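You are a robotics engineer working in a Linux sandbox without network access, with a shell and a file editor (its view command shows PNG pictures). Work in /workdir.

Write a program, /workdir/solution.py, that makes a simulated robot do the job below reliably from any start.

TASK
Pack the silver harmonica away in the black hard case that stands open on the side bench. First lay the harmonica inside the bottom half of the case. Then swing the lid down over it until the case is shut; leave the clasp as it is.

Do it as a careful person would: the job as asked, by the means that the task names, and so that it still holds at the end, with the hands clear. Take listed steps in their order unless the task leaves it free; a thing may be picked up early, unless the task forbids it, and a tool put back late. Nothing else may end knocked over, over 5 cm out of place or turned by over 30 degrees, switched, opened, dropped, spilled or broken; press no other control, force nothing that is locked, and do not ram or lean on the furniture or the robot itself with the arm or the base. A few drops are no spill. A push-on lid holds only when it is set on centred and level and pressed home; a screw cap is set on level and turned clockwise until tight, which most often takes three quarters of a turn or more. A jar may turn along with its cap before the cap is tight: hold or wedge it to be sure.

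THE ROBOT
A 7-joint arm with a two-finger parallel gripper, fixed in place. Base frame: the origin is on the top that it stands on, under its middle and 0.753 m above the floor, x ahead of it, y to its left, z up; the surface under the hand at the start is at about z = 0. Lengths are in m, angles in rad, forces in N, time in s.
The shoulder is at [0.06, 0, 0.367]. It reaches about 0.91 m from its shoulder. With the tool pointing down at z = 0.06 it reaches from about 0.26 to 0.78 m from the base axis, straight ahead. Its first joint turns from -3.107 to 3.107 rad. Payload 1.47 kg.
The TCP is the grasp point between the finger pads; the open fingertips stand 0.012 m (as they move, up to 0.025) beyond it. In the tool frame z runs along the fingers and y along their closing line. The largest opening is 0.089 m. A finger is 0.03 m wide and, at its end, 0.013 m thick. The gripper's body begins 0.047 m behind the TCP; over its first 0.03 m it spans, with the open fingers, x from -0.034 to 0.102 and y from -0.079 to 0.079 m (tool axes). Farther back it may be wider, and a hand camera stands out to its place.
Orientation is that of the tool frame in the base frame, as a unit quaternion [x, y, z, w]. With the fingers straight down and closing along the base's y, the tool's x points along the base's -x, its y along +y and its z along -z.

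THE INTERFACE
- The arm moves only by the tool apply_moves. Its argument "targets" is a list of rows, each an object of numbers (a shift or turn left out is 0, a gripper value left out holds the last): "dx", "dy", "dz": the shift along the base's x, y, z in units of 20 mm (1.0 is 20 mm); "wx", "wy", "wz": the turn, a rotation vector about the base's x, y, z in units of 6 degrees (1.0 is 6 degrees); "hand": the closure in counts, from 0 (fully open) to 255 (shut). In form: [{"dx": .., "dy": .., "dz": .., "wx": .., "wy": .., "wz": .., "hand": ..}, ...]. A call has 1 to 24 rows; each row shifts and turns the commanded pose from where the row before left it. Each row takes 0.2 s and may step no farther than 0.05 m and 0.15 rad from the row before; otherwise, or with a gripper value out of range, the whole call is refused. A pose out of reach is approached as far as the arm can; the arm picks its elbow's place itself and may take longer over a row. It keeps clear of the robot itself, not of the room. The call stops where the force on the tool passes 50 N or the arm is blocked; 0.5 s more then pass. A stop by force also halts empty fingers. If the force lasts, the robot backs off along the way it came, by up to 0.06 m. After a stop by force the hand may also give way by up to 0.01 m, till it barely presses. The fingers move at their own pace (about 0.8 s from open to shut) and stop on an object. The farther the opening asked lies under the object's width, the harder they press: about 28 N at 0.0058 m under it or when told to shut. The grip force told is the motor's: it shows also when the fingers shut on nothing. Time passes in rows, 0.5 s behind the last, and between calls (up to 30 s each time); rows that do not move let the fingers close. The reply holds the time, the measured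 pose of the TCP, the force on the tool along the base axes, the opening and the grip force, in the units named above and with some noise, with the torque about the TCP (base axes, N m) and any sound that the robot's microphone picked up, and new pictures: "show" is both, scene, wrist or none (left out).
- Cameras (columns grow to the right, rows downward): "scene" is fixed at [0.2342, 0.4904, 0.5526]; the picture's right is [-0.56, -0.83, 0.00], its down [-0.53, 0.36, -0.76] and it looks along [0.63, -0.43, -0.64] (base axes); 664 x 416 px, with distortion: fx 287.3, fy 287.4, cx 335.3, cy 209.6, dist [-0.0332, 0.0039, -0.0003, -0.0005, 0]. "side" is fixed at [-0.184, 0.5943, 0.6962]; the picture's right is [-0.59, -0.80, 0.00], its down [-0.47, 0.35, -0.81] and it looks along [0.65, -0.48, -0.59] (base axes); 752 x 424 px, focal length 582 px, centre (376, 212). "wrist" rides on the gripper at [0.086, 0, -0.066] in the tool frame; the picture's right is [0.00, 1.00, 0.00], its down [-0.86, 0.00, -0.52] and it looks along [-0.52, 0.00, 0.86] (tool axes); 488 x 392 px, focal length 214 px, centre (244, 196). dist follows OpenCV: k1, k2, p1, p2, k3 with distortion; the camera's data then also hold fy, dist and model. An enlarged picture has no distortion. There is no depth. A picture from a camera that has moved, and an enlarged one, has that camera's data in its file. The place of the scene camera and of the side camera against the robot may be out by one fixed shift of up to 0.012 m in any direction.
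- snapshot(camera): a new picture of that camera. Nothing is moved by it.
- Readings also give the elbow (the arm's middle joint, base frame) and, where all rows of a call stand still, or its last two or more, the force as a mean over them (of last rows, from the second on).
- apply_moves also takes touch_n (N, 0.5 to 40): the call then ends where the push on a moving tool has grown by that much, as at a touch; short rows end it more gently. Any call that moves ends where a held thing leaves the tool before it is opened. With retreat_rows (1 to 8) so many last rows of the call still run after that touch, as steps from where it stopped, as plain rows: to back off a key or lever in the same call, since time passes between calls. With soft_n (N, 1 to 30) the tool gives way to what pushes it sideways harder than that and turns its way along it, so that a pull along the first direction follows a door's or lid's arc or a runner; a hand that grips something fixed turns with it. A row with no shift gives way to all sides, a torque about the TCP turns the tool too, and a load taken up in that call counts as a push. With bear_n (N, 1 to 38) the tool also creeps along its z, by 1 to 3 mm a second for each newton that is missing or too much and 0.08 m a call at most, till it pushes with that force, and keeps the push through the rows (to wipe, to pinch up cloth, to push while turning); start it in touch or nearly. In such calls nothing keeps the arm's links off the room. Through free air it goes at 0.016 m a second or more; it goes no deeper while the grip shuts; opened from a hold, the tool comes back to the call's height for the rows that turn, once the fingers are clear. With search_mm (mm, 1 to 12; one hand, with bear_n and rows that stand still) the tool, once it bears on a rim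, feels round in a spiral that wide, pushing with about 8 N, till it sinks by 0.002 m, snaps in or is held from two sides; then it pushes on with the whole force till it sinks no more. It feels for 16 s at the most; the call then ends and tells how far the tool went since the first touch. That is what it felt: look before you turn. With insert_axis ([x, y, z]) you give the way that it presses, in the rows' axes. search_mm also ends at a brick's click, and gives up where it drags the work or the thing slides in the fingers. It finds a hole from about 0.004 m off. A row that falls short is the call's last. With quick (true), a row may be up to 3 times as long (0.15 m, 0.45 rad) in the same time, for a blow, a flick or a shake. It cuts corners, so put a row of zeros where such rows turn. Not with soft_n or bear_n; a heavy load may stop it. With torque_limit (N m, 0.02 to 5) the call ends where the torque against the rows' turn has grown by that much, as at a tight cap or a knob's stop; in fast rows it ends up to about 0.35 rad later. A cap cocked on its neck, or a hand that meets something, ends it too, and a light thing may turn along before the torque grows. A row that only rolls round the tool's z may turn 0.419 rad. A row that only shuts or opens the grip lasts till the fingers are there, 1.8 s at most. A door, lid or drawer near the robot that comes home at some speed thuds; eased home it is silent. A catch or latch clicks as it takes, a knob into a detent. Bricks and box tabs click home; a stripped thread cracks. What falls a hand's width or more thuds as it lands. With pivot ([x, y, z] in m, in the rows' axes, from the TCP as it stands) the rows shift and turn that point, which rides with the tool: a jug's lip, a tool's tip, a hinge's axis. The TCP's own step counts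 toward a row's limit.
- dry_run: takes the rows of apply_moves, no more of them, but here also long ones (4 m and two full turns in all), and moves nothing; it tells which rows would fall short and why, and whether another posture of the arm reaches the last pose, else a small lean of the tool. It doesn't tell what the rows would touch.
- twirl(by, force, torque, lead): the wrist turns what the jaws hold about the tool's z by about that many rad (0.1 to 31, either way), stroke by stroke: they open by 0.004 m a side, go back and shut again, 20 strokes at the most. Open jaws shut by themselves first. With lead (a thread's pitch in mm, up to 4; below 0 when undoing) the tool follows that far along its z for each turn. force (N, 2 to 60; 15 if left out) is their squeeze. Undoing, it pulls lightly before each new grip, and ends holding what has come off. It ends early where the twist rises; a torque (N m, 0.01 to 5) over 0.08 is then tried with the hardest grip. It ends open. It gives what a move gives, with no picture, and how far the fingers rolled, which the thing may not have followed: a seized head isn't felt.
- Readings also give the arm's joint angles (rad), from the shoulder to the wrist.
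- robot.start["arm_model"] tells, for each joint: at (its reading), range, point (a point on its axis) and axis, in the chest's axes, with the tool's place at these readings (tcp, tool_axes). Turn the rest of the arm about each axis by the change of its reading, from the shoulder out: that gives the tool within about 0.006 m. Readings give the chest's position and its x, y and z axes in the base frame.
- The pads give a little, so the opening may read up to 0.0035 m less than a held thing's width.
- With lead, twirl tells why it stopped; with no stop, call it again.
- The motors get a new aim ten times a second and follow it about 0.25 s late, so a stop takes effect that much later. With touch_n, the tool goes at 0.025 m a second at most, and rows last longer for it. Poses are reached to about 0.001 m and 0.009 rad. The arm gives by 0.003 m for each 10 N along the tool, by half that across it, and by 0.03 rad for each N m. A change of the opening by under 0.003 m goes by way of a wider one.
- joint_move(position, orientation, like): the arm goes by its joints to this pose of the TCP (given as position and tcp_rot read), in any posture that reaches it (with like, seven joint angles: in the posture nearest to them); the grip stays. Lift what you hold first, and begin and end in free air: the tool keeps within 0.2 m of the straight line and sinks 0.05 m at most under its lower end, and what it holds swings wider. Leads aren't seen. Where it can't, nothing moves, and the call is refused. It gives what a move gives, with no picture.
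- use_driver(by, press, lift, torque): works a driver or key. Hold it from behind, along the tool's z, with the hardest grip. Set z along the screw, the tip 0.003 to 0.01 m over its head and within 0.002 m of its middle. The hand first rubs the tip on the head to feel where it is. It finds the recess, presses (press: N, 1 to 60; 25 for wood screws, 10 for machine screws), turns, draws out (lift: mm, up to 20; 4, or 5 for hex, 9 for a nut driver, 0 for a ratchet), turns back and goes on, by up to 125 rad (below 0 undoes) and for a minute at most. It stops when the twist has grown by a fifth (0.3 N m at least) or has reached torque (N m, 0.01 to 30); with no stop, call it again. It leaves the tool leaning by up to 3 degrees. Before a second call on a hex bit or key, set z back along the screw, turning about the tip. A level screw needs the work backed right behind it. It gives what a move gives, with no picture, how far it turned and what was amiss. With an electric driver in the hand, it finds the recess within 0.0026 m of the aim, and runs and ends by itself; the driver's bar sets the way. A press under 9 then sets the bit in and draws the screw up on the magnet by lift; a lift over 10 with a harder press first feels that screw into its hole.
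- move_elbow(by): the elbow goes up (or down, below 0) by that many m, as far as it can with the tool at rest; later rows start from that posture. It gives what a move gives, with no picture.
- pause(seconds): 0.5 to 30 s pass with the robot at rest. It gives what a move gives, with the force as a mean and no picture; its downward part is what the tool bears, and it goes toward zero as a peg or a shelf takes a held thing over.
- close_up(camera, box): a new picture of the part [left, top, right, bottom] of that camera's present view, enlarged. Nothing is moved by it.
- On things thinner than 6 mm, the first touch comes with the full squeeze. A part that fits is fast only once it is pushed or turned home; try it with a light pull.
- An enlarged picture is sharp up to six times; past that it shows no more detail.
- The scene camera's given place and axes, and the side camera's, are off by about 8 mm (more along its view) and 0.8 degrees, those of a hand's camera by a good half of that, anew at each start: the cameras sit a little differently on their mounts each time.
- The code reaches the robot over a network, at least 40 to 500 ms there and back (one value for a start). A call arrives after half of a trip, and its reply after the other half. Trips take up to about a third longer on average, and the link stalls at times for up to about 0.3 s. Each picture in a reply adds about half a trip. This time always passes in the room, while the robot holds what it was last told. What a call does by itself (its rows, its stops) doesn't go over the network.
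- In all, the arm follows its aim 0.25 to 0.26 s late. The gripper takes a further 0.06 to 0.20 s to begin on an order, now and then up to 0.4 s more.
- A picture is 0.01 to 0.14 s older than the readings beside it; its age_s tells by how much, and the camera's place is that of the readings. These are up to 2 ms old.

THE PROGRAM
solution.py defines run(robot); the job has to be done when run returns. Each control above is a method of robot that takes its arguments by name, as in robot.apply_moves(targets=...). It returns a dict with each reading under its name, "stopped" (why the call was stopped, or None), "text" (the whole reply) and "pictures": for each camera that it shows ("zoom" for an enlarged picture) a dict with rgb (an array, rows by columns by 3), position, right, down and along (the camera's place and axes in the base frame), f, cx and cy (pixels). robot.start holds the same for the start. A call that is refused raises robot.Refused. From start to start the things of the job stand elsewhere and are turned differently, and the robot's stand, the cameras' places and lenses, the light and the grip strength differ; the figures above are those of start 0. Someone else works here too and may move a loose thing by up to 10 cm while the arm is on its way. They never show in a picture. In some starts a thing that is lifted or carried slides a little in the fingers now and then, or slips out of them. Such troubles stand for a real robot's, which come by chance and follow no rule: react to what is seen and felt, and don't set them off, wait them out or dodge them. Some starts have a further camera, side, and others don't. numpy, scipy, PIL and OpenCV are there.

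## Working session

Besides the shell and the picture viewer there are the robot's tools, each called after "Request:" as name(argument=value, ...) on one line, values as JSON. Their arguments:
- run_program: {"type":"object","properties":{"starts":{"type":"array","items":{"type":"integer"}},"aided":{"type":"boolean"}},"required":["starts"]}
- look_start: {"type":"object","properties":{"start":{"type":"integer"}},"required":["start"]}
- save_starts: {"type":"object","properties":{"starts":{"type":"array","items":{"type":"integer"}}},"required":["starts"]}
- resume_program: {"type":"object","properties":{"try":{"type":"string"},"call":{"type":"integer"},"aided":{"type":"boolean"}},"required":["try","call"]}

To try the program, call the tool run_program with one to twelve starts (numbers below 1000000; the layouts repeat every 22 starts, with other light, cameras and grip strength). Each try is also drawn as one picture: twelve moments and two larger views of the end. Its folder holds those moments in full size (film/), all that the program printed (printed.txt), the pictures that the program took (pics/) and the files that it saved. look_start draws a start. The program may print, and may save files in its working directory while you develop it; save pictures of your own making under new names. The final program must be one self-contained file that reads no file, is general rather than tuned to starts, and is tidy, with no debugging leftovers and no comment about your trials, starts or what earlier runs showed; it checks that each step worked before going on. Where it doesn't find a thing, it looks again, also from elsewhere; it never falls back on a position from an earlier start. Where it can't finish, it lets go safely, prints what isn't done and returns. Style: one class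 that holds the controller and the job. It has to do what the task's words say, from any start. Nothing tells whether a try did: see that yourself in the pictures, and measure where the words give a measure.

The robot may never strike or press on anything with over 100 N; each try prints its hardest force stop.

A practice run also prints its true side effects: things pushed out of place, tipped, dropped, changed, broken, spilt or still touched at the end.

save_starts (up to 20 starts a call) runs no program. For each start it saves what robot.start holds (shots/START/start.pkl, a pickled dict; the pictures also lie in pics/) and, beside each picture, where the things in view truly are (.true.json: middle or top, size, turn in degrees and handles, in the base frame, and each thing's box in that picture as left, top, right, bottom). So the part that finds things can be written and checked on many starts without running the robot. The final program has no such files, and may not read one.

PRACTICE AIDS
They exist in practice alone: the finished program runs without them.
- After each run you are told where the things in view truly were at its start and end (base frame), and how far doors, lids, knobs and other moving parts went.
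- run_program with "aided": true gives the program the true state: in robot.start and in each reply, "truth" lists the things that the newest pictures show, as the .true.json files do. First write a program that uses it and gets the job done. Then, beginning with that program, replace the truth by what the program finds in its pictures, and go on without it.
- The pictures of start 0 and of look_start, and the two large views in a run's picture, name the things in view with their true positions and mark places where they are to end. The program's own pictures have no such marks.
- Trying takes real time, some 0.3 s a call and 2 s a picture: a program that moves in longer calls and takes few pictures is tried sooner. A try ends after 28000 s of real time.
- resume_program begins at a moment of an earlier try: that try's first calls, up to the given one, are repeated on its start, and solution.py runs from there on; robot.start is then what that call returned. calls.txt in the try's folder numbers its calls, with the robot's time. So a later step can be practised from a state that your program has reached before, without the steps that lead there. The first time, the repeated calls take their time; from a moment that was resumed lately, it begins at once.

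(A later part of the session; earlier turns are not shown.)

View /workdir/pics/m2.png

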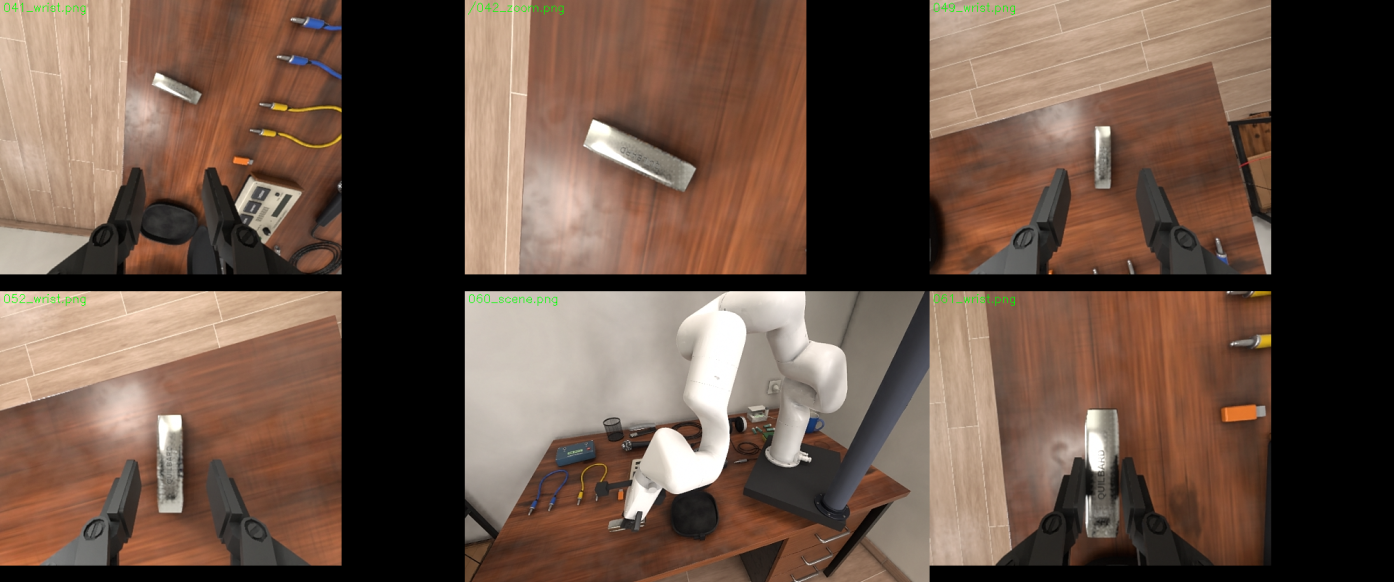

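View /workdir/pics/m1.png

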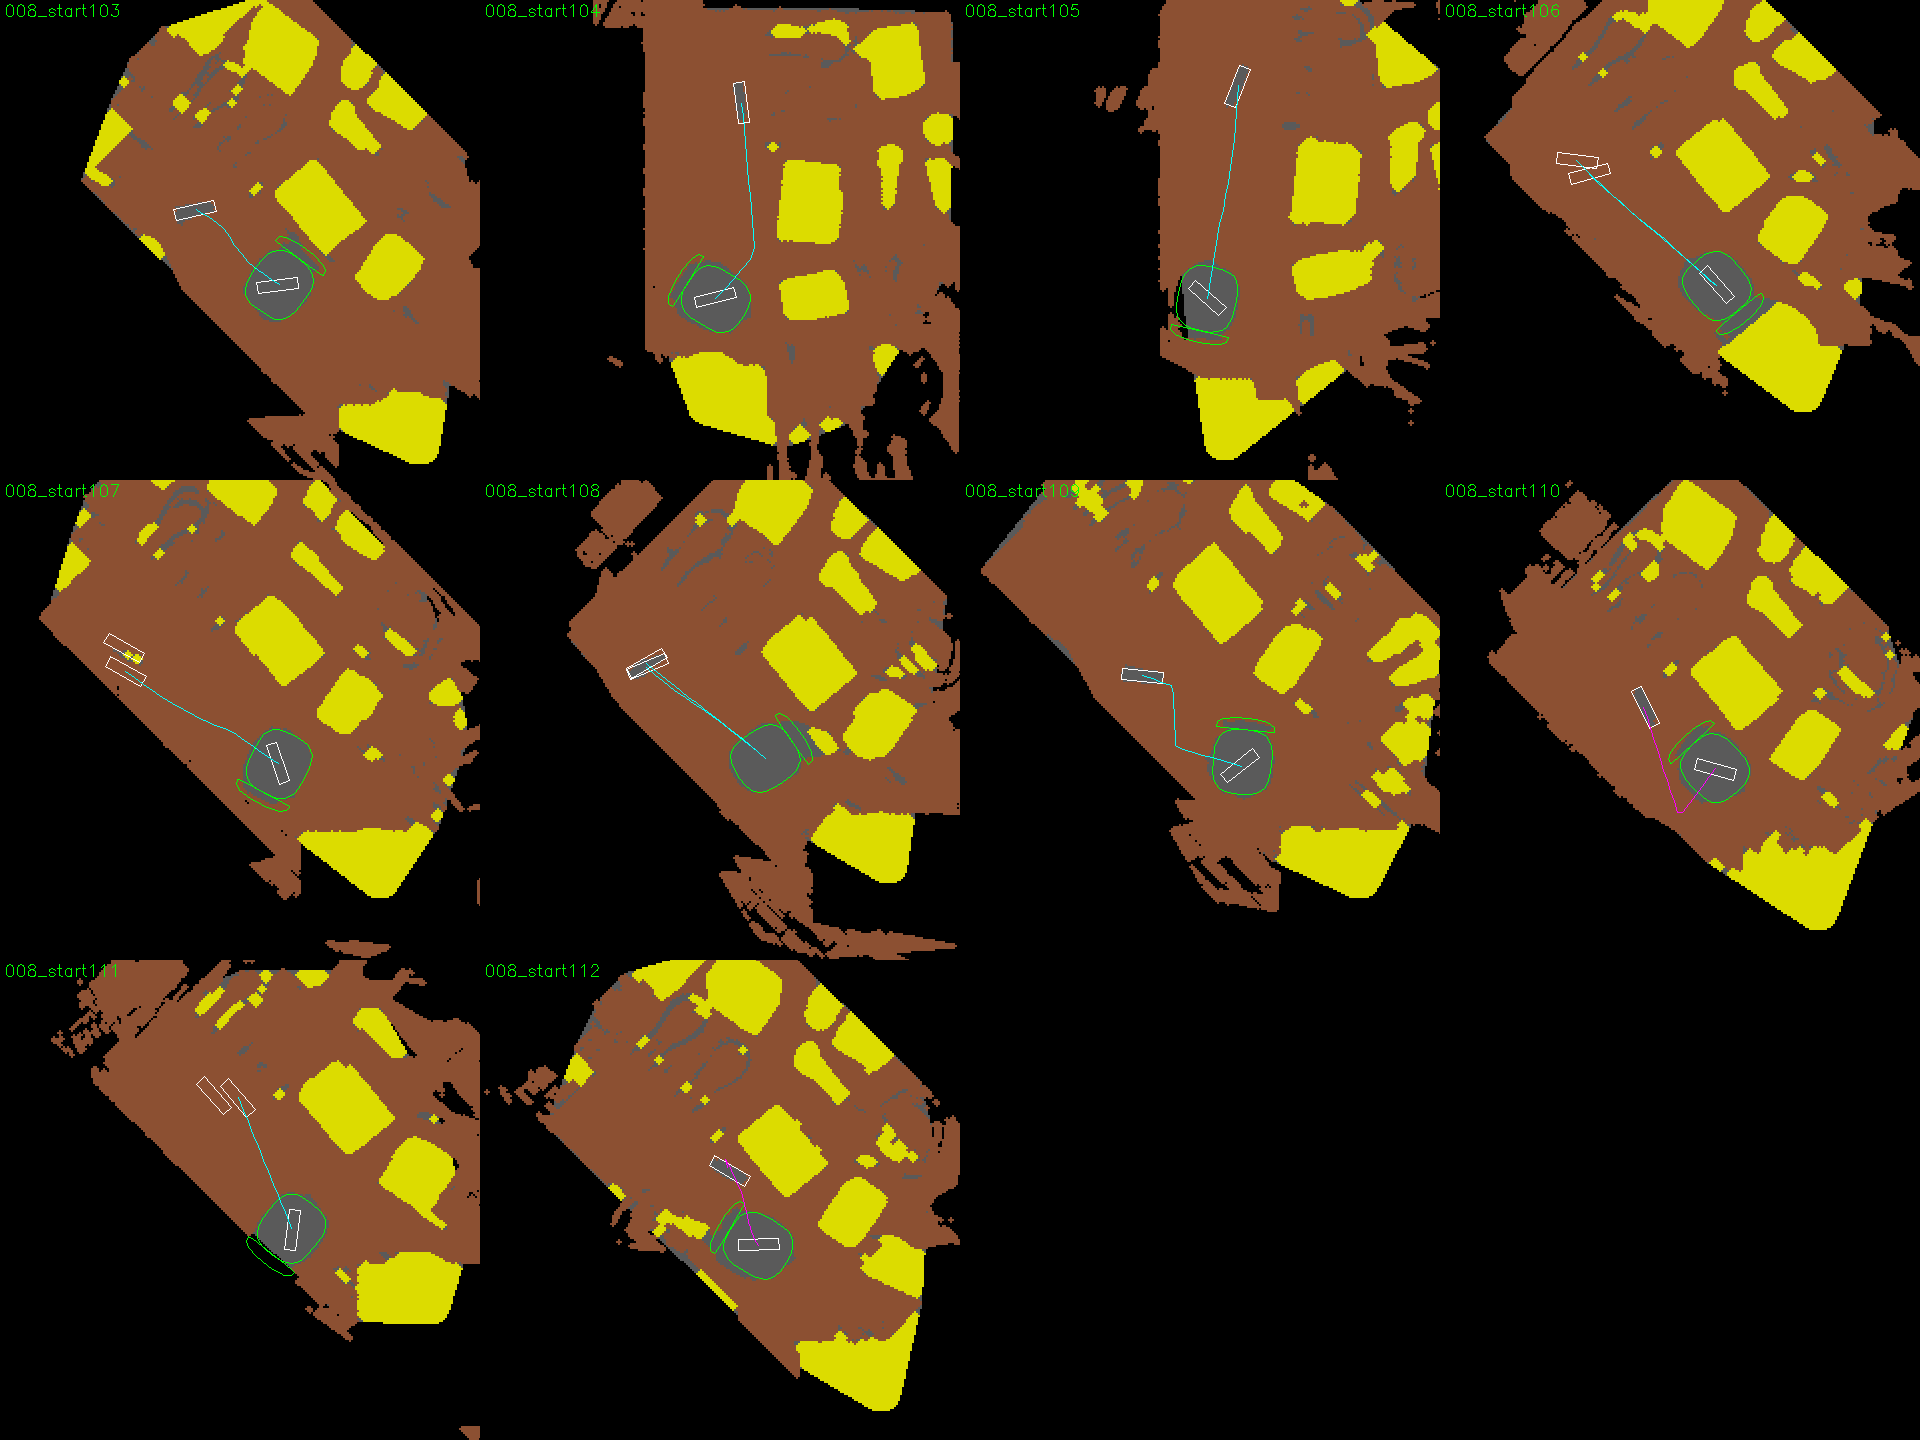

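```bash
cd /workdir && ls && cat build.sh && wc -l head.py eye.py arm.py see.py job.py tail.py dev.py && cat head.py eye.py
```

```text
__pycache__
arm.py
build.sh
core.py
data.py
dev.py
dev_aided.py
dev_truth.py
ev.py
ev2.py
eye.py
hd.pkl
hd.py
head.py
job.py
kin.py
maps.py
mont.py
o1
o2
offl.py
old
pics
reach.py
runs
see.py
shots
solution.py
start0
t1.py
t2.py
t3.py
t4.py
t5.py
t6.py
t7.py
t8.py
tab.py
tail.py
util.py
#!/bin/bash
# usage: build.sh final|dev [noside]
cd /workdir
(cat head.py eye.py arm.py; echo; cat see.py job.py) > core.py
if [ "$1" = final ]; then cat core.py tail.py > solution.py; else cat core.py dev.py > solution.py; [ "$2" = noside ] && echo "NO_SIDE=True" >> solution.py; fi
python3 -m py_compile solution.py && wc -l solution.py
  163 head.py
  179 eye.py
  334 arm.py
  182 see.py
  139 job.py
    2 tail.py
   66 dev.py
 1065 total
"""Lay the harmonica in the open hard case and swing the lid shut."""
import itertools

import cv2
import numpy as np
from scipy import ndimage, optimize
from scipy.spatial.transform import Rotation

UP = np.array([0.0, 0.0, 1.0])

# The things of the job (m). A case is (x, y, heading of the hinge, lid angle);
# a harmonica is (x, y, heading, width, height, level that it rests on).
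HARMONICA = (0.102, 0.028, 0.021)
CASE_HALF = (0.081, 0.073)
CASE_RIM = 0.020
CASE_FLOOR = 0.0065
CASE_SHUT = 0.040
HINGE = 0.083
LID_DEPTH = 0.028
CLUTTER = 0.046

# The robot: its plate (middle, half size), the foot of the post on it, and in the tool frame
# the hand as balls (x, y, z, radius), its camera, and the outline of an open finger as that camera sees it.
PLATE = (np.array([0.0, 0.04, 0.085]), np.array([0.135, 0.172, 0.015]))
POST = np.array([-0.1, 0.175, 0.1])
HAND_BALLS = np.array(
    [(0, side * y, z, r) for side in (-1, 1)
     for y, z, r in ((0.072, -0.068, 0.018), (0.05, -0.05, 0.017), (0.02, -0.078, 0.037), (0.018, -0.12, 0.04))]
    + [(0, 0, -0.165, 0.055), (0, 0, -0.21, 0.052), (0, 0, -0.26, 0.055),
       (-0.038, 0, -0.09, 0.022), (-0.038, 0, -0.112, 0.022), (0.093, 0, -0.078, 0.024), (0.062, 0, -0.107, 0.016)])
CAMERA = np.array([0.086, 0.0, -0.066])
CAMERA_AIM = np.array([-0.33, 0.0, 0.944])
FINGER_EDGE = np.array([(-0.0145, 0.0445, -0.025), (-0.0145, 0.0445, 0.011), (0.0145, 0.0445, 0.011),
                        (0.0145, 0.0516, 0.011), (0.0145, 0.0535, -0.025)])
MAX_OPENING = 0.089
FINGERTIP = 0.025
END_GRIP = 0.04
REACH = 1.05

# The map of the bench: the x (and y) of its cells.
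MAP = np.arange(-1.2, 1.2, 0.005)


# ---- Geometry ----

def heading(angle):
    return np.array([np.cos(angle), np.sin(angle), 0.0])


def wrap(angle):
    return (angle + np.pi) % (2 * np.pi) - np.pi


def turn(vector):
    return Rotation.from_rotvec(vector).as_matrix()


def frame(axes, origin):
    pose = np.eye(4)
    pose[:3, :3], pose[:3, 3] = axes, origin
    return pose


def shifted(pose, shift):
    return frame(pose[:3, :3], pose[:3, 3] + shift)


def placed(pose, points):
    """Points of a frame (or of a stack of frames) in the base frame."""
    return points @ np.swapaxes(pose[..., :3, :3], -1, -2) + pose[..., None, :3, 3]


def block(*sides):
    """The points of a lattice, from its values along each axis."""
    return np.stack(np.meshgrid(*sides, indexing="ij"), -1).reshape(-1, len(sides))


def hand_axes(yaw, pitch=0.0):
    """Fingers down with the camera side toward yaw; pitch swings the fingers toward that side."""
    return turn(UP * yaw) @ turn([0, -pitch, 0]) @ np.diag([1.0, -1.0, -1.0])


def glide(start, end, steps, spin=0.0):
    """Even steps from one pose to another; spin is the turn about the vertical, which may exceed a half turn."""
    rest = Rotation.from_matrix(turn(-UP * spin) @ end[:3, :3] @ start[:3, :3].T).as_rotvec()
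    share = np.arange(1, steps + 1)[:, None] / steps
    poses = np.tile(np.eye(4), (steps, 1, 1))
    poses[:, :3, :3] = turn(share * UP * spin) @ turn(share * rest) @ start[:3, :3]
    poses[:, :3, 3] = start[:3, 3] + share * (end[:3, 3] - start[:3, 3])
    return poses


def box_distance(points, middle, half):
    out = np.abs(points - middle) - half
    return np.linalg.norm(np.maximum(out, 0), axis=-1) + np.minimum(out.max(axis=-1), 0)


def case_frame(case):
    """Origin under the middle of the bottom half, x toward the hinge."""
    return frame(turn(UP * case[2]), [case[0], case[1], 0.0])


def lid_frame(case):
    """Origin on the hinge; the lid lies along -x and bulges along z."""
    return case_frame(case) @ frame(turn([0, case[3], 0]), [HINGE, 0.0, CASE_RIM])


def rim_distance(case, points):
    """About how far points lie outside the outline of the bottom half, seen from above."""
    local = placed(np.linalg.inv(case_frame(case)), points)[..., :2]
    return (np.cbrt((np.abs(local / CASE_HALF) ** 3).sum(-1)) - 1) * CASE_HALF[1]


def lid_distance(case, points):
    """About how far points lie outside the lid."""
    along, aside, deep = np.moveaxis(placed(np.linalg.inv(lid_frame(case)), points), -1, 0)
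    width = CASE_HALF[1] + 0.003
    across = np.cbrt(np.abs((along + HINGE) * width / HINGE) ** 3 + np.abs(aside) ** 3)
    return box_distance(np.stack([across, deep], -1), [0.0, LID_DEPTH / 2], [width, LID_DEPTH / 2])


def shell(rings):
    """Points on one half of the case, from the scale and the height of its rings."""
    around = np.array([heading(angle)[:2] for angle in np.linspace(0, 2 * np.pi, 28, endpoint=False)])
    outline = np.sign(around) * np.abs(around) ** (2 / 3) * CASE_HALF
    return np.vstack([np.c_[scale * outline, np.full(len(outline), height)] for scale, height in rings])


TRAY = shell([(0.97, 0.002), (1.0, 0.012), (1.0, CASE_RIM)])
LID = shell([(1.0, 0.0), (0.97, 0.012), (0.77, 0.021), (0.35, 0.026)]) * [0.97, 1.01, 1] - [HINGE, 0, 0]
CORNERS = block(*[(-0.5, 0.5)] * 3) * HARMONICA
CELLS = block(MAP, MAP, [0]).reshape(len(MAP), len(MAP), 3)


def harmonica_frame(harmonica):
    x, y, yaw, _, height, level = harmonica
    return frame(turn(UP * yaw), [x, y, level + height / 2])


def room_in_case(case, body):
    """The least gap between the inside of the case's wall and a harmonica with this frame."""
    return -rim_distance(case, placed(body, CORNERS)).max() - 0.005


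def resting_level(case, harmonica):
    """The level of the underside of a harmonica that lies in the case, leans on its rim, or lies on the bench."""
    body = harmonica_frame(harmonica)
    if room_in_case(case, body) > -0.004:
        return CASE_FLOOR
    underside = placed(body, block(np.linspace(-0.048, 0.048, 9), (-0.01, 0.01), [0]))
    return 0.75 * CASE_RIM if rim_distance(case, underside).min() < -0.003 else 0.0


def on_map(layer, points):
    return ndimage.map_coordinates(layer, np.moveaxis(points[..., :2] - MAP[0], -1, 0) / (MAP[1] - MAP[0]),
                                   order=1, mode="nearest")


def depth_within(region):
    """How far each cell of the map lies inside a region; below zero outside it."""
    return (ndimage.distance_transform_edt(region) - ndimage.distance_transform_edt(~region)) * (MAP[1] - MAP[0])


# ---- Pictures ----

def project(picture, points):
    """Pixels (column, row) of points in the base frame."""
    rays = (points - picture["position"]) @ np.array([picture["right"], picture["down"], picture["along"]]).T
    x, y = np.moveaxis(rays[..., :2] / np.maximum(rays[..., 2:], 0.005), -1, 0)
    if picture.get("dist") is not None:
        k1, k2, p1, p2, k3 = picture["dist"]
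        square = np.minimum(x * x + y * y, 4.0)
        gain = 1 + square * (k1 + square * (k2 + square * k3)) + 2 * (p1 * y + p2 * x)
        x, y = x * gain + p2 * square, y * gain + p1 * square
    pixels = np.stack([x * picture["f"] + picture["cx"], y * picture.get("fy", picture["f"]) + picture["cy"]], -1)
    return np.clip(pixels - 0.5, -3000, 3000).astype(np.float32)


def sample(picture, layer, points):
    """A layer of a picture at a table of points; zero outside the picture."""
    return cv2.remap(layer, project(picture, points), None, cv2.INTER_LINEAR)


def paint(canvas, pixels, value):
    """Fill the convex hull of the pixels."""
    hull = cv2.convexHull(pixels.astype(np.float32))
    cv2.fillConvexPoly(canvas, np.round(16 * hull).astype(np.int32), value, shift=4)


def bench_colour(picture):
    """The colour of the wooden bench, which is the largest warmly coloured thing in view."""
    pixels = cv2.blur(picture["rgb"].astype(np.float32), (5, 5))[::3, ::3].reshape(-1, 3) + 1
    warmth = pixels[:, 0] / (pixels[:, 1] + 2)
    return np.median(pixels[warmth >= min(1.4, np.quantile(warmth, 0.95))], axis=0)


def make_view(picture, blockers, bench):
    """A picture with the layers that the finders work on.

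    clear: 1 where no blocker (a convex cloud of points) hides the room; black: from -1 to 1, and 0 where hidden;
    grey: 0 for the bench's hue and about 1 for none; light: the log of the brightness against the bench's.
    """
    clear = np.ones(picture["rgb"].shape[:2], np.float32)
    for cloud in blockers:
        ahead = cloud[(cloud - picture["position"]) @ picture["along"] > 0.02]
        if len(ahead):
            paint(clear, project(picture, ahead), 0.0)
    rgb = cv2.GaussianBlur(picture["rgb"].astype(np.float32), (0, 0), 0.6)
    glow = np.maximum(rgb @ [3, -2, 0], rgb[..., 1]) / (bench @ [3, -2, 0])
    tones = np.log((rgb + 5) / (bench + 5))
    layers = {"clear": clear, "black": clear * np.clip((0.32 - glow) / 0.12, -1, 1),
              "grey": tones @ [-2, 1, 1], "light": tones[..., 1]}
    return dict(picture, **{name: layer.astype(np.float32) for name, layer in layers.items()})


def polish(score, start, steps):
    """Climb to the nearest peak of a score, and give it with its height; values with a step of zero stay."""
    free = np.diag(steps)[np.flatnonzero(steps)]
    simplex = np.vstack([np.zeros(len(free)), np.eye(len(free))]) - 0.25
    best = optimize.minimize(lambda change: -score(start + change @ free), simplex[0], method="Nelder-Mead",
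                             options={"initial_simplex": simplex, "xatol": 0.03, "fatol": np.inf})
    return start + best.x @ free, -best.fun


def lens_shift(pictures, tool):
    """How far the hand's camera sits from its given place (tool axes), from the outline of the open fingers.

    The pictures show the fingers against different backgrounds; the last was taken with the tool at the given pose.
    """
    light = np.max([picture["rgb"][..., 0] / bench_colour(picture)[0] for picture in pictures], axis=0)
    edges = np.hypot(*np.gradient(cv2.GaussianBlur(np.clip(light, 0.55, 0.9).astype(np.float32), (0, 0), 1.5)))
    outline = np.vstack([np.linspace(a, b, 10)[1:-1] for a, b in zip(FINGER_EDGE, FINGER_EDGE[1:])])
    outline = np.vstack([outline, outline * [1, -1, 1]])

    def match(shifts):
        return 10 * sample(pictures[-1], edges, placed(tool, outline - shifts[:, None])).mean(1)

    shifts = block(*[np.arange(-0.015, 0.016, 0.0015)] * 3)
    shift, quality = polish(lambda trial: match(trial[None])[0], shifts[match(shifts).argmax()], (0.001,) * 3)
    return shift if quality > 0.45 else np.zeros(3)


def case_match(view, case, margin=0.0, layer="black"):
    """The sum of a layer within the case's outline, as a share of its size; black in a margin counts against it."""
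    distance = (np.r_[case[:2], 0.03] - view["position"]) @ view["along"]
    if distance < 0.05:
        return 0.0
    scale = view["f"] / distance
    band = int(margin * scale)
    halves = [project(view, placed(case_frame(case), TRAY)), project(view, placed(lid_frame(case), LID))]
    low = np.maximum(np.vstack(halves).min(0).astype(int) - band - 1, 0)
    high = np.maximum(np.vstack(halves).max(0).astype(int) + band + 2, 0)
    patch = view[layer][low[1]:high[1], low[0]:high[0]]
    if not patch.size:
        return 0.0
    inside = np.zeros(patch.shape, np.uint8)
    for half in halves:
        paint(inside, half - low, 1)
    total = patch[inside > 0].sum()
    if band:
        total -= np.maximum(patch[cv2.dilate(inside, np.ones((2 * band + 1,) * 2, np.uint8)) > inside], 0).sum()
    return total / (0.03 * scale ** 2)


def fit_case(views, case, steps=(0.01, 0.01, 0.12, 0.0), margin=0.0):
    return polish(lambda trial: sum(case_match(view, trial, margin) for view in views), case, steps)


def case_agreement(views, case):
    """How black the part of the case's outline that the views show is, from -1 to 1."""
    shown = sum(case_match(view, case, layer="clear") for view in views)
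    return sum(case_match(view, case) for view in views) / max(shown, 0.1)


def search_case(views, middle, reach, lid):
    """The case within reach of the middle that best explains the black in the views, and its score."""
    spots = block(*[np.arange(-reach, reach, 0.02)] * 2, [0])
    spots = spots[np.linalg.norm(spots, axis=1) < reach] + np.r_[middle, 0]
    inside = spots[:, None] + block((-0.04, 0, 0.04), (-0.04, 0, 0.04), [CASE_RIM])
    blackness = sum(sample(view, view["black"], inside).mean(1) for view in views)
    trials = [np.array([*spots[index, :2], yaw, lid])
              for index in np.argsort(-blackness)[:40] for yaw in np.radians(range(0, 360, 20))]
    scores = [sum(case_match(view, trial, 0.015) for view in views) for trial in trials]
    fits = [fit_case(views, trials[index], margin=0.015) for index in np.argsort(scores)[-3:]]
    return max(fits, key=lambda fit: fit[1])


def camera_shift(view, case):
    """The shift of a fixed camera's given place that makes it show the case where it is known to be."""
    def match(shift):
        return case_match(dict(view, position=view["position"] + shift), case) - 100 * shift @ shift

    across = np.array([view["right"], view["down"]])
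    return polish(lambda shift: match(shift @ across), np.zeros(2), (0.01, 0.01))[0] @ across


def harmonica_match(view, harmonica):
    """How well a grey plate with an edge all round shows at the harmonica's top, from 0 to 1."""
    top = shifted(harmonica_frame(harmonica), (harmonica[4] / 2 - 0.002) * UP)
    half = np.array([HARMONICA[0] - 0.004, harmonica[3] - 0.003, 0]) / 2
    run = np.linspace(-0.9, 0.9, 12)
    sides = half * [block(run, [-1], [0]), block(run, [1], [0]), block([-1], 0.7 * run, [0]), block([1], 0.7 * run, [0])]
    step = max(0.002, 1.3 * np.linalg.norm(top[:3, 3] - view["position"]) / view["f"])
    outward = step * np.array([[0, -1, 0], [0, 1, 0], [-1, 0, 0], [1, 0, 0]])[:, None]
    face = half * block(run, (-0.6, -0.2, 0.2, 0.6), [0]).reshape(4, -1, 3)
    points = placed(top, np.vstack([sides - outward, sides + outward, face]))
    clear, grey, light = (sample(view, view[name], points).reshape(3, 4, -1) for name in ("clear", "grey", "light"))
    greyer = np.maximum(np.minimum(grey[0], 1.2) - grey[1], 0)
    lighter = np.maximum(light[0] - light[1], 0.5 * (light[1] - light[0]))
    edges = np.where(clear[0] * clear[1] > 0.9, np.tanh(2 * np.hypot(greyer, lighter)), 0.3).mean(1)
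    silver = np.clip(np.minimum(grey[2] - 0.2, 1.9 - grey[2]) / 0.35, 0, 1)
    return np.prod(edges ** [0.3, 0.3, 0.2, 0.2]) * np.where(clear[2] > 0.9, silver, 0.6).mean()


def fit_harmonica(view, harmonica):
    return polish(lambda trial: harmonica_match(view, trial), harmonica, (0.004, 0.004, 0.07, 0, 0, 0))


def silver_bars(view, middle, reach):
    """The bright grey bars of the harmonica's size that a view shows within reach of the middle."""
    cell = 0.003
    run = np.arange(-reach, reach, cell)
    table = block(middle[0] + run, middle[1] + run, [HARMONICA[2]]).reshape(len(run), -1, 3)
    silver = view["clear"] * np.clip(view["grey"] / 0.8, 0, 1) * np.clip((view["light"] + 0.7) / 1.8, 0, 1.2)
    silver = sample(view, silver, table)
    near = block(*[cell * np.arange(-22, 23)] * 2, [0]).reshape(45, 45, 3)
    yaws = np.radians(range(0, 180, 10))
    answers = []
    for yaw in yaws:
        along, across = near @ heading(yaw), near @ heading(yaw + np.pi / 2)
        beyond = np.abs(along) - HARMONICA[0] / 2, np.abs(across) - HARMONICA[1] / 2
        parts = [np.maximum(*beyond) < -0.002]
        parts += [(beyond[0] < 0) & (np.abs(side * across - HARMONICA[1] / 2 - 0.008) < 0.005) for side in (-1, 1)]
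        parts += [(beyond[1] < 0) & (np.abs(side * along - HARMONICA[0] / 2 - 0.008) < 0.005) for side in (-1, 1)]
        inner, *outer = (cv2.filter2D(silver, -1, part / part.sum()) for part in parts)
        answers.append((inner - (np.mean(outer, axis=0) + np.max(outer, axis=0)) / 2) * (inner > 0.42))
    best = np.max(answers, axis=0) * (np.linalg.norm(table, axis=-1) < REACH)
    peaks = np.argwhere((best == ndimage.maximum_filter(best, 13)) & (best > 0.08))
    return [np.array([*table[peak][:2], yaws[np.argmax([answer[peak] for answer in answers])], *HARMONICA[1:], 0.0])
            for peak in sorted(map(tuple, peaks), key=lambda peak: -best[peak])[:14]]
```

```bash
cd /workdir && cat see.py job.py tail.py dev.py
```

```text
    # ---- Looking ----

    def blockers(self, load=None):
        """The robot and what it holds, as convex clouds of points."""
        joints = self.forward(self.joints[None])[1][0]
        wrist, palm, mount, lens = placed(self.tool, np.array([-0.2 * UP, -0.1 * UP, [0.03, 0, -0.12], [0.1, 0, -0.08]]))
        limbs = [(self.shoulder - 0.26 * UP, self.shoulder, 0.06), (joints[1], joints[3], 0.07),
                 (joints[3], joints[5], 0.07), (joints[5], wrist, 0.06), (wrist, palm, 0.05), (mount, lens, 0.025),
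                 (POST, POST + UP, 0.035)]
        ball = block(*[(-1, -0.4, 0.4, 1)] * 3)
        ball /= np.linalg.norm(ball, axis=1, keepdims=True)
        clouds = [np.vstack(np.linspace(a, b, 8)[:, None] + radius * ball) for a, b, radius in limbs]
        half = self.state["grip_width"] / 2
        hand = [block(np.linspace(-0.055, 0.036, 8), (-0.06, 0.06), (-0.12, -0.044))]
        for side in (-1, 1):
            finger = block((-0.018, 0.018), side * (half + np.array([-0.004, 0.014])), (-0.03, 0.028 - 0.25 * half))
            hand += [finger, np.vstack([finger[::2], block((-0.022, 0.022), (side * 0.02, side * 0.09), [-0.07])])]
        if load is not None:
            hand.append(placed(load, 1.2 * CORNERS))
        plate = PLATE[0] + (PLATE[1] + 0.004) * block(*[(-1, 0, 1)] * 3)
        return clouds + [placed(self.tool, part) for part in hand] + [plate]

    def view_of(self, camera, picture, load=None, bench=None):
        """A picture taken in the arm's present pose, with its camera's place put right and its layers added."""
        shift = self.tool[:3, :3] @ self.shifts[camera] if camera == "wrist" else self.shifts[camera]
        bench = bench_colour(picture) if bench is None else bench
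        return make_view(dict(picture, position=picture["position"] + shift), self.blockers(load), bench)

    def look(self, camera, load=None):
        return self.view_of(camera, self.robot.snapshot(camera=camera)["pictures"][camera], load)

    def look_closer(self, view, harmonica):
        """An enlarged view from the hand's camera of a place in its present view."""
        pixels = project(view, np.r_[harmonica[:2], 0] + block((-0.08, 0.08), (-0.08, 0.08), [0.02]))
        box = np.clip([pixels.min(0), pixels.max(0)], 0, view["clear"].shape[::-1]).astype(int).ravel().tolist()
        picture = self.robot.close_up(camera="wrist", box=box)["pictures"]["zoom"]
        return self.view_of("wrist", picture, bench=bench_colour(view))

    def go_overhead(self, azimuth, radius):
        """Take the hand's camera high over the bench, looking down; False if the arm does not get there."""
        axes = hand_axes(azimuth, 0.7)
        eye = self.shoulder * [1, 1, 0] + radius * heading(azimuth) + min(0.6, 1.15 - radius) * UP
        pose = frame(axes, eye - axes @ CAMERA)
        return self.travel(pose, self.inverse(pose[None])[0][0])

    def vantage_points(self, target, distance):
        """Take the hand to one place after another from which its camera sees the target."""
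        visited = []
        for pose, posture in self.plan_views(target, distance):
            eye = placed(pose, CAMERA[None])[0]
            if all(np.linalg.norm(eye - other) > 0.1 for other in visited) and self.travel(pose, posture):
                visited.append(eye)
                yield
                if len(visited) == 3:
                    return

    def azimuth(self, point):
        return np.arctan2(point[1] - self.shoulder[1], point[0] - self.shoulder[0])

    def note_bench(self, view, from_above=True):
        """Note where a view shows bare wood; seen from above, that is the top of the bench."""
        wood = view["clear"] * (np.abs(view["grey"]) < 0.45)
        bare = ndimage.binary_opening(sample(view, wood, CELLS) * sample(view, wood, CELLS + 0.03 * UP) > 0.5)
        self.bare = self.bare | bare
        if from_above:
            aside = np.linalg.norm(CELLS[..., :2] - view["position"][:2], axis=-1)
            self.top = self.top | (bare & (aside < 1.2 * view["position"][2]))

    def map_bench(self):
        """Work out how far each place is from the bench's edge, and from the things that are no part of the job."""
        patches = ndimage.label(ndimage.binary_opening(self.top, iterations=2))[0]
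        wood = patches == np.argmax(np.bincount(patches.ravel(), minlength=2)[1:]) + 1
        tray = rim_distance(self.case, CELLS)
        bench = np.zeros(wood.shape, np.uint8)
        paint(bench, np.argwhere(wood | (tray < -0.02) | (np.linalg.norm(CELLS, axis=-1) < 0.05))[:, ::-1], 1)
        body = placed(np.linalg.inv(harmonica_frame(self.harmonica)), CELLS)[..., :2]
        job = np.min([box_distance(body, 0.0, np.array(HARMONICA[:2]) / 2), tray,
                      lid_distance(self.case, CELLS + 0.08 * UP)], axis=0) < 0.015
        clutter = ndimage.binary_opening((bench > 0) & ~self.bare & ~job, iterations=2)
        self.from_edge, self.from_clutter = depth_within(bench > 0), depth_within(~clutter)

    def find_case(self):
        """Find the case, measure it from close by, and set the cameras' places right."""
        views = {camera: self.view_of(camera, picture) for camera, picture in self.robot.start["pictures"].items()}
        case, score = search_case(list(views.values()), np.zeros(2), 0.8, np.pi / 2)
        for azimuth in (0.0, 0.9, -0.9, 1.8, -1.8):
            if score < 0.35 and self.go_overhead(azimuth, 0.3):
                views = {camera: self.look(camera) for camera in self.shifts}
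                case, score = search_case(list(views.values()), np.zeros(2), 0.8, np.pi / 2)
        if score < 0.35:
            raise RuntimeError("the case was not found")
        self.case = case
        self.set_opening(MAX_OPENING)
        pictures = [views["wrist"]]
        if self.go_overhead(self.azimuth(case), 0.5):
            pictures.append(self.look("wrist"))
            self.note_bench(pictures[-1])
        for _ in self.vantage_points(np.r_[case[:2], 0.03], 0.4):
            picture = self.robot.snapshot(camera="wrist")["pictures"]["wrist"]
            self.shifts["wrist"] = lens_shift(pictures + [picture], self.tool)
            view = self.view_of("wrist", picture)
            if self.follow_case([view], lid_step=0.1):
                break
        else:
            raise RuntimeError("the case was not found")
        self.note_bench(view)
        for camera in set(self.shifts) - {"wrist"}:
            view = self.look(camera)
            self.shifts[camera] = camera_shift(view, self.case)
            self.note_bench(dict(view, position=view["position"] + self.shifts[camera]), from_above=False)
        return pictures[-1]

    def follow_case(self, views, lid_step=0.0):
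        """Fit the case to new views, searching round its place if it has been moved; False if they do not show it."""
        steps = (0.006, 0.006, 0.06, lid_step)
        case, score = fit_case(views, self.case, steps)
        if case_agreement(views, case) < 0.75:
            other = fit_case(views, search_case(views, self.case[:2], 0.14, self.case[3])[0], steps)
            case = other[0] if other[1] > score + 0.05 else case
        if case_agreement(views, case) < 0.5:
            return False
        self.case = case
        return True

    def case_has_moved(self, load=None):
        """Look with all cameras whether the case is still where it was; if not, take its new place."""
        before = self.case
        self.follow_case([self.look(camera, load) for camera in self.shifts])
        if np.linalg.norm(self.case[:2] - before[:2]) < 0.012 and abs(wrap(self.case[2] - before[2])) < 0.15:
            self.case = before
        return self.case is not before

    def sight_harmonica(self, view, middle, reach):
        """The harmonicas that a view seems to show round the middle, with their scores, best first."""
        fits = []
        for bar in silver_bars(view, middle, reach):
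            bar[5] = resting_level(self.case, bar)
            fits.append(fit_harmonica(view, bar))
        return sorted(fits, key=lambda fit: -fit[1])

    def inspect(self, place):
        """Look for the harmonica round a place, from up to three sides; True if it is found."""
        by_case = np.linalg.norm(place - self.case[:2]) < 0.12
        for _ in self.vantage_points(np.r_[place, 0.02], 0.4 if by_case else 0.3):
            view = self.look("wrist")
            self.note_bench(view)
            if by_case:
                self.follow_case([view], lid_step=0.1)
            for harmonica, score in self.sight_harmonica(view, place, 0.22)[:1]:
                if score > 0.6:
                    harmonica, score = fit_harmonica(self.look_closer(view, harmonica), harmonica)
                if score > 0.75:
                    self.harmonica = harmonica
                    self.map_bench()
                    return True
        return False

    def find_harmonica(self, overview=None):
        """Find the harmonica: round the place where it should be, else from high above, from several places."""
        if overview is not None:
            places = [bar[:2] for bar, score in self.sight_harmonica(overview, overview["position"], 0.7) if score > 0.84]
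        else:
            places = [self.harmonica[:2]]
        if places and self.inspect(places[0]):
            return
        for swing, radius in ((0.0, 0.65), (0.3, 0.5), (-0.3, 0.5), (0.0, 0.35), (0.3, 0.7), (-0.2, 0.7)):
            if self.go_overhead(self.azimuth(self.case) + swing, radius):
                view = self.look("wrist")
                self.note_bench(view)
                for bar, score in self.sight_harmonica(view, view["position"], 0.7)[:3]:
                    if score > 0.6 and fit_harmonica(self.look_closer(view, bar), bar)[1] > 0.75 and self.inspect(bar[:2]):
                        return
        raise RuntimeError("the harmonica was not found")

    def watch_harmonica(self):
        """Measure the harmonica again on the way down to it; False if it is no longer there."""
        harmonica, score = fit_harmonica(self.look("wrist"), self.harmonica)
        if score < 0.65 or np.linalg.norm(harmonica[:2] - self.harmonica[:2]) > 0.015:
            return False
        self.harmonica = harmonica
        return True

    # ---- The job ----

    def holding(self):
        return 0.015 < self.state["grip_width"] < 0.036 and self.state["finger_force"] > 5

    def pick(self):
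        """Grip the harmonica and give its frame in the tool's; None where it has to be looked for again."""
        for choice, top, posture in self.plan_grasps(self.harmonica):
            flip, _, offset, skew = choice
            grasp = self.grasp_pose(self.harmonica, *choice)
            load = self.load_pose(self.harmonica, grasp, flip, offset, skew)
            joints = self.trace([glide(top, grasp, 8)], posture, 0.0)[3][0]
            if abs(offset) < END_GRIP:
                places = self.plan_places(load, self.harmonica[4])[:8]
                if next(self.plan_carries(grasp, joints, load, places), None) is None:
                    continue
            if self.travel(top, posture) and self.can_follow([grasp]):
                break
        else:
            raise RuntimeError("no grasp of the harmonica is within reach")
        self.set_opening(self.grasp_opening(self.harmonica, skew))
        for height in (0.13, 0.04):
            if not (self.move([shifted(grasp, height * UP)]) and self.watch_harmonica()):
                return None
            grasp = self.grasp_pose(self.harmonica, *choice)
        self.move([shifted(grasp, 0.03 * UP)])
        if not self.move([grasp], stride=0.005, touch_n=5):
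            if self.tool[2, 3] > grasp[2, 3] + 0.006:
                return None
            self.move([shifted(self.tool, 0.002 * UP)])
        self.set_opening(0.0)
        if not self.holding():
            return None
        if abs(offset) > END_GRIP:
            inward = -0.06 * heading(self.azimuth(self.harmonica))
            self.move([shifted(self.tool, inward)], stride=0.004, touch_n=12)
            return None
        return self.load_pose(self.harmonica, self.tool, flip, offset, skew)

    def carry(self, load):
        """Take the harmonica to just over the case and give the pose to lay it down in; None if that fails."""
        for _ in range(3):
            places = self.plan_places(load, self.harmonica[4])[:8]
            carries = self.plan_carries(self.tool, self.joints, load, places)
            path = next((path for path in carries if self.can_follow(path)), None)
            if path is None:
                return None
            for part in (path[:11], path[11:-3]):
                arrived = self.move(part, stride=0.02)
                self.harmonica[:2] = (self.tool @ load)[:2, 3]
                if not self.holding():
                    return None
                if self.case_has_moved(load) or not arrived:
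                    break
            else:
                return path[-1]
        return None

    def lay_down(self, place):
        """Lower the harmonica till it touches the floor of the case."""
        if self.move([shifted(place, 0.02 * UP)], stride=0.01, touch_n=4):
            self.move([shifted(place, -0.006 * UP)], stride=0.002, touch_n=3)

    def let_go(self):
        """Open the fingers and lift them clear."""
        self.set_opening(max(0.045, self.state["grip_width"]))
        self.move([shifted(self.tool, 0.05 * UP)], stride=0.015)

    def set_down(self):
        """Lower what the fingers hold till it rests on something."""
        if self.holding():
            self.move([shifted(self.tool, (0.02 - self.tool[2, 3]) * UP)], stride=0.005, touch_n=3)

    def stow_harmonica(self, overview):
        """Lay the harmonica in the case, and see that it lies there."""
        self.find_harmonica(overview)
        for _ in range(14):
            if resting_level(self.case, self.harmonica) == CASE_FLOOR:
                return
            load = self.pick()
            place = None if load is None else self.carry(load)
            if place is None:
                self.set_down()
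            else:
                self.lay_down(place)
            self.let_go()
            self.find_harmonica()
        raise RuntimeError("the harmonica could not be laid in the case")

    def swing_lid(self):
        """Push the lid down from behind and ease it home; True if the fingertips then bore on a shut lid."""
        self.set_opening(0.0)
        for path, posture in self.plan_swings():
            if self.travel(path[0], posture) and self.can_follow(path[1:]):
                break
        else:
            raise RuntimeError("the back of the lid is out of reach")
        if self.case_has_moved() or not self.move(path[1:4], stride=0.005, touch_n=4) or self.case_has_moved():
            return False
        if self.move(path[4:-1], stride=0.01):
            self.move(path[-1:], stride=0.0008, touch_n=4)
        height = placed(self.tool, FINGERTIP * UP[None])[0, 2] - 0.013 * np.linalg.norm(self.tool[:2, 2])
        self.move([shifted(self.tool, 0.04 * UP)], stride=0.015)
        return abs(height - CASE_SHUT) < 0.005

    def measure_lid(self):
        """Look at the case from above and with the fixed cameras, and take the lid's angle."""
        for _ in self.vantage_points(np.r_[self.case[:2], 0.03], 0.4):
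            views = [self.look(camera) for camera in self.shifts]
            trials = [np.r_[self.case[:3], angle] for angle in np.radians(range(0, 111, 10))]
            self.case = max(trials, key=lambda trial: sum(case_match(view, trial) for view in views))
            if self.follow_case(views, lid_step=0.1):
                return
        raise RuntimeError("the case is no longer in sight")

    def shut_lid(self):
        """Swing the lid down, and check by touch and by sight that it is shut."""
        for _ in range(4):
            felt_shut = self.swing_lid()
            self.measure_lid()
            if felt_shut and self.case[3] < 0.12:
                return
        raise RuntimeError("the lid could not be shut")

    def pack(self):
        to_do = "the harmonica is not in the case, and the lid is not shut"
        try:
            self.stow_harmonica(self.find_case())
            to_do = "the lid is not shut"
            self.shut_lid()
            print("The harmonica is in the case, and the lid is shut.")
        except (RuntimeError, self.robot.Refused) as trouble:
            print(f"Not done: {to_do} ({trouble}).")
            if self.holding():
                self.set_down()
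                self.let_go()
        self.rise(0.27)


def run(robot):
    HarmonicaPacker(robot).pack()
import pickle,time
_f=open('trace.txt','w',buffering=1)
def tp(*a): print(*a,file=_f)
LOG=[]
class Spy:
    def __init__(s,r):
        s.r=r;s.start=r.start;s.Refused=r.Refused;s.n=0;s.tag='start';s.last=r.start;s.P=None
        if NO_SIDE: s.start=dict(r.start,pictures={k:v for k,v in r.start['pictures'].items() if k!='side'})
        s.note('start',r.start,{})
    def note(s,name,st,k):
        if 'position' in st: s.last=st
        if st.get('pictures'):
            P=s.P
            LOG.append(dict(tag=s.tag,n=s.n,call=name,pictures={c:{} for c in st['pictures']},state={a:s.last[a] for a in('position','tcp_rot','joint angles','grip_width')},
               case=None if P is None or P.case is None else P.case.copy(),harm=None if P is None or P.harmonica is None else P.harmonica.copy(),shifts=None if P is None else dict(P.shifts)))
        if name in('close_up','snapshot'): tp(s.n,'  pic',name,k.get('camera'));return
        if name=='dry_run':
            if 'fall short:' in st['text']: tp(s.n,'  dry',st['text'][:150])
            return
        extra=[l[:70] for l in st['text'].split('\n') if l.startswith(('heard','stopped','out of'))]
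        tp(s.n,s.tag,name[:5],'t%.0f'%st['clock'],st['position'],'F',st['contact_force'],'w',st['grip_width'],np.round(st['joint angles'],1).tolist(),*extra)
    def __getattr__(s,name):
        def f(**k):
            s.n+=1
            try: st=getattr(s.r,name)(**k)
            except s.Refused as e: tp(s.n,name,'REFUSED',e);raise
            s.note(name,st,k);return st
        return f
def _show(v):
    if isinstance(v,np.ndarray): return 'pose' if v.ndim==2 else str(v.round(4).tolist())
    if isinstance(v,dict): return 'view'
    if isinstance(v,(list,tuple)): return '('+', '.join(_show(a) for a in v[:3])+')'
    if isinstance(v,(float,np.floating)): return '%.3f'%v
    return str(v)
def _wrap(name):
    g=getattr(HarmonicaPacker,name)
    def f(s,*a,**k):
        old=s.robot.tag;s.robot.tag=name
        try: r=g(s,*a,**k)
        finally: s.robot.tag=old
        tp('>>',name,_show(r),'C',_show(s.case),'H',_show(s.harmonica))
        if name in('find_case','carry'): LOG.append(dict(tag='map',pictures={},bare=np.packbits(s.bare),edge=s.from_edge.astype(np.float16),clutter=s.from_clutter.astype(np.float16)));tp('>> shifts',{c:_show(v) for c,v in s.shifts.items()})
        return r
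    setattr(HarmonicaPacker,name,f)
for _n in 'find_case follow_case case_has_moved sight_harmonica inspect watch_harmonica pick carry lay_down swing_lid measure_lid nudge'.split():
    if hasattr(HarmonicaPacker,_n): _wrap(_n)
_pc=HarmonicaPacker.plan_carries
def _pc2(s,start,joints,load,places):
    for p in _pc(s,start,joints,load,places):
        if s.robot.tag=='carry': LOG.append(dict(tag='path',pictures={},track=(p@load)[:,:3,3]))
        yield p
HarmonicaPacker.plan_carries=_pc2
_fh=fit_harmonica
def fit_harmonica(v,h,*a,**k):
    r=_fh(v,h,*a,**k)
    if r[1]>.6 or _spy.tag!='sight_harmonica': tp('   fit',_spy.tag,_show(r))
    return r
_ca=case_agreement
def case_agreement(v,c):
    r=_ca(v,c);tp('   agree %.2f'%r,_show(c));return r
def run(robot):
    global _spy
    _spy=Spy(robot);P=HarmonicaPacker(_spy);_spy.P=P
    try: P.pack()
    finally: pickle.dump(LOG,open('log.pkl','wb'))
NO_SIDE=False
```

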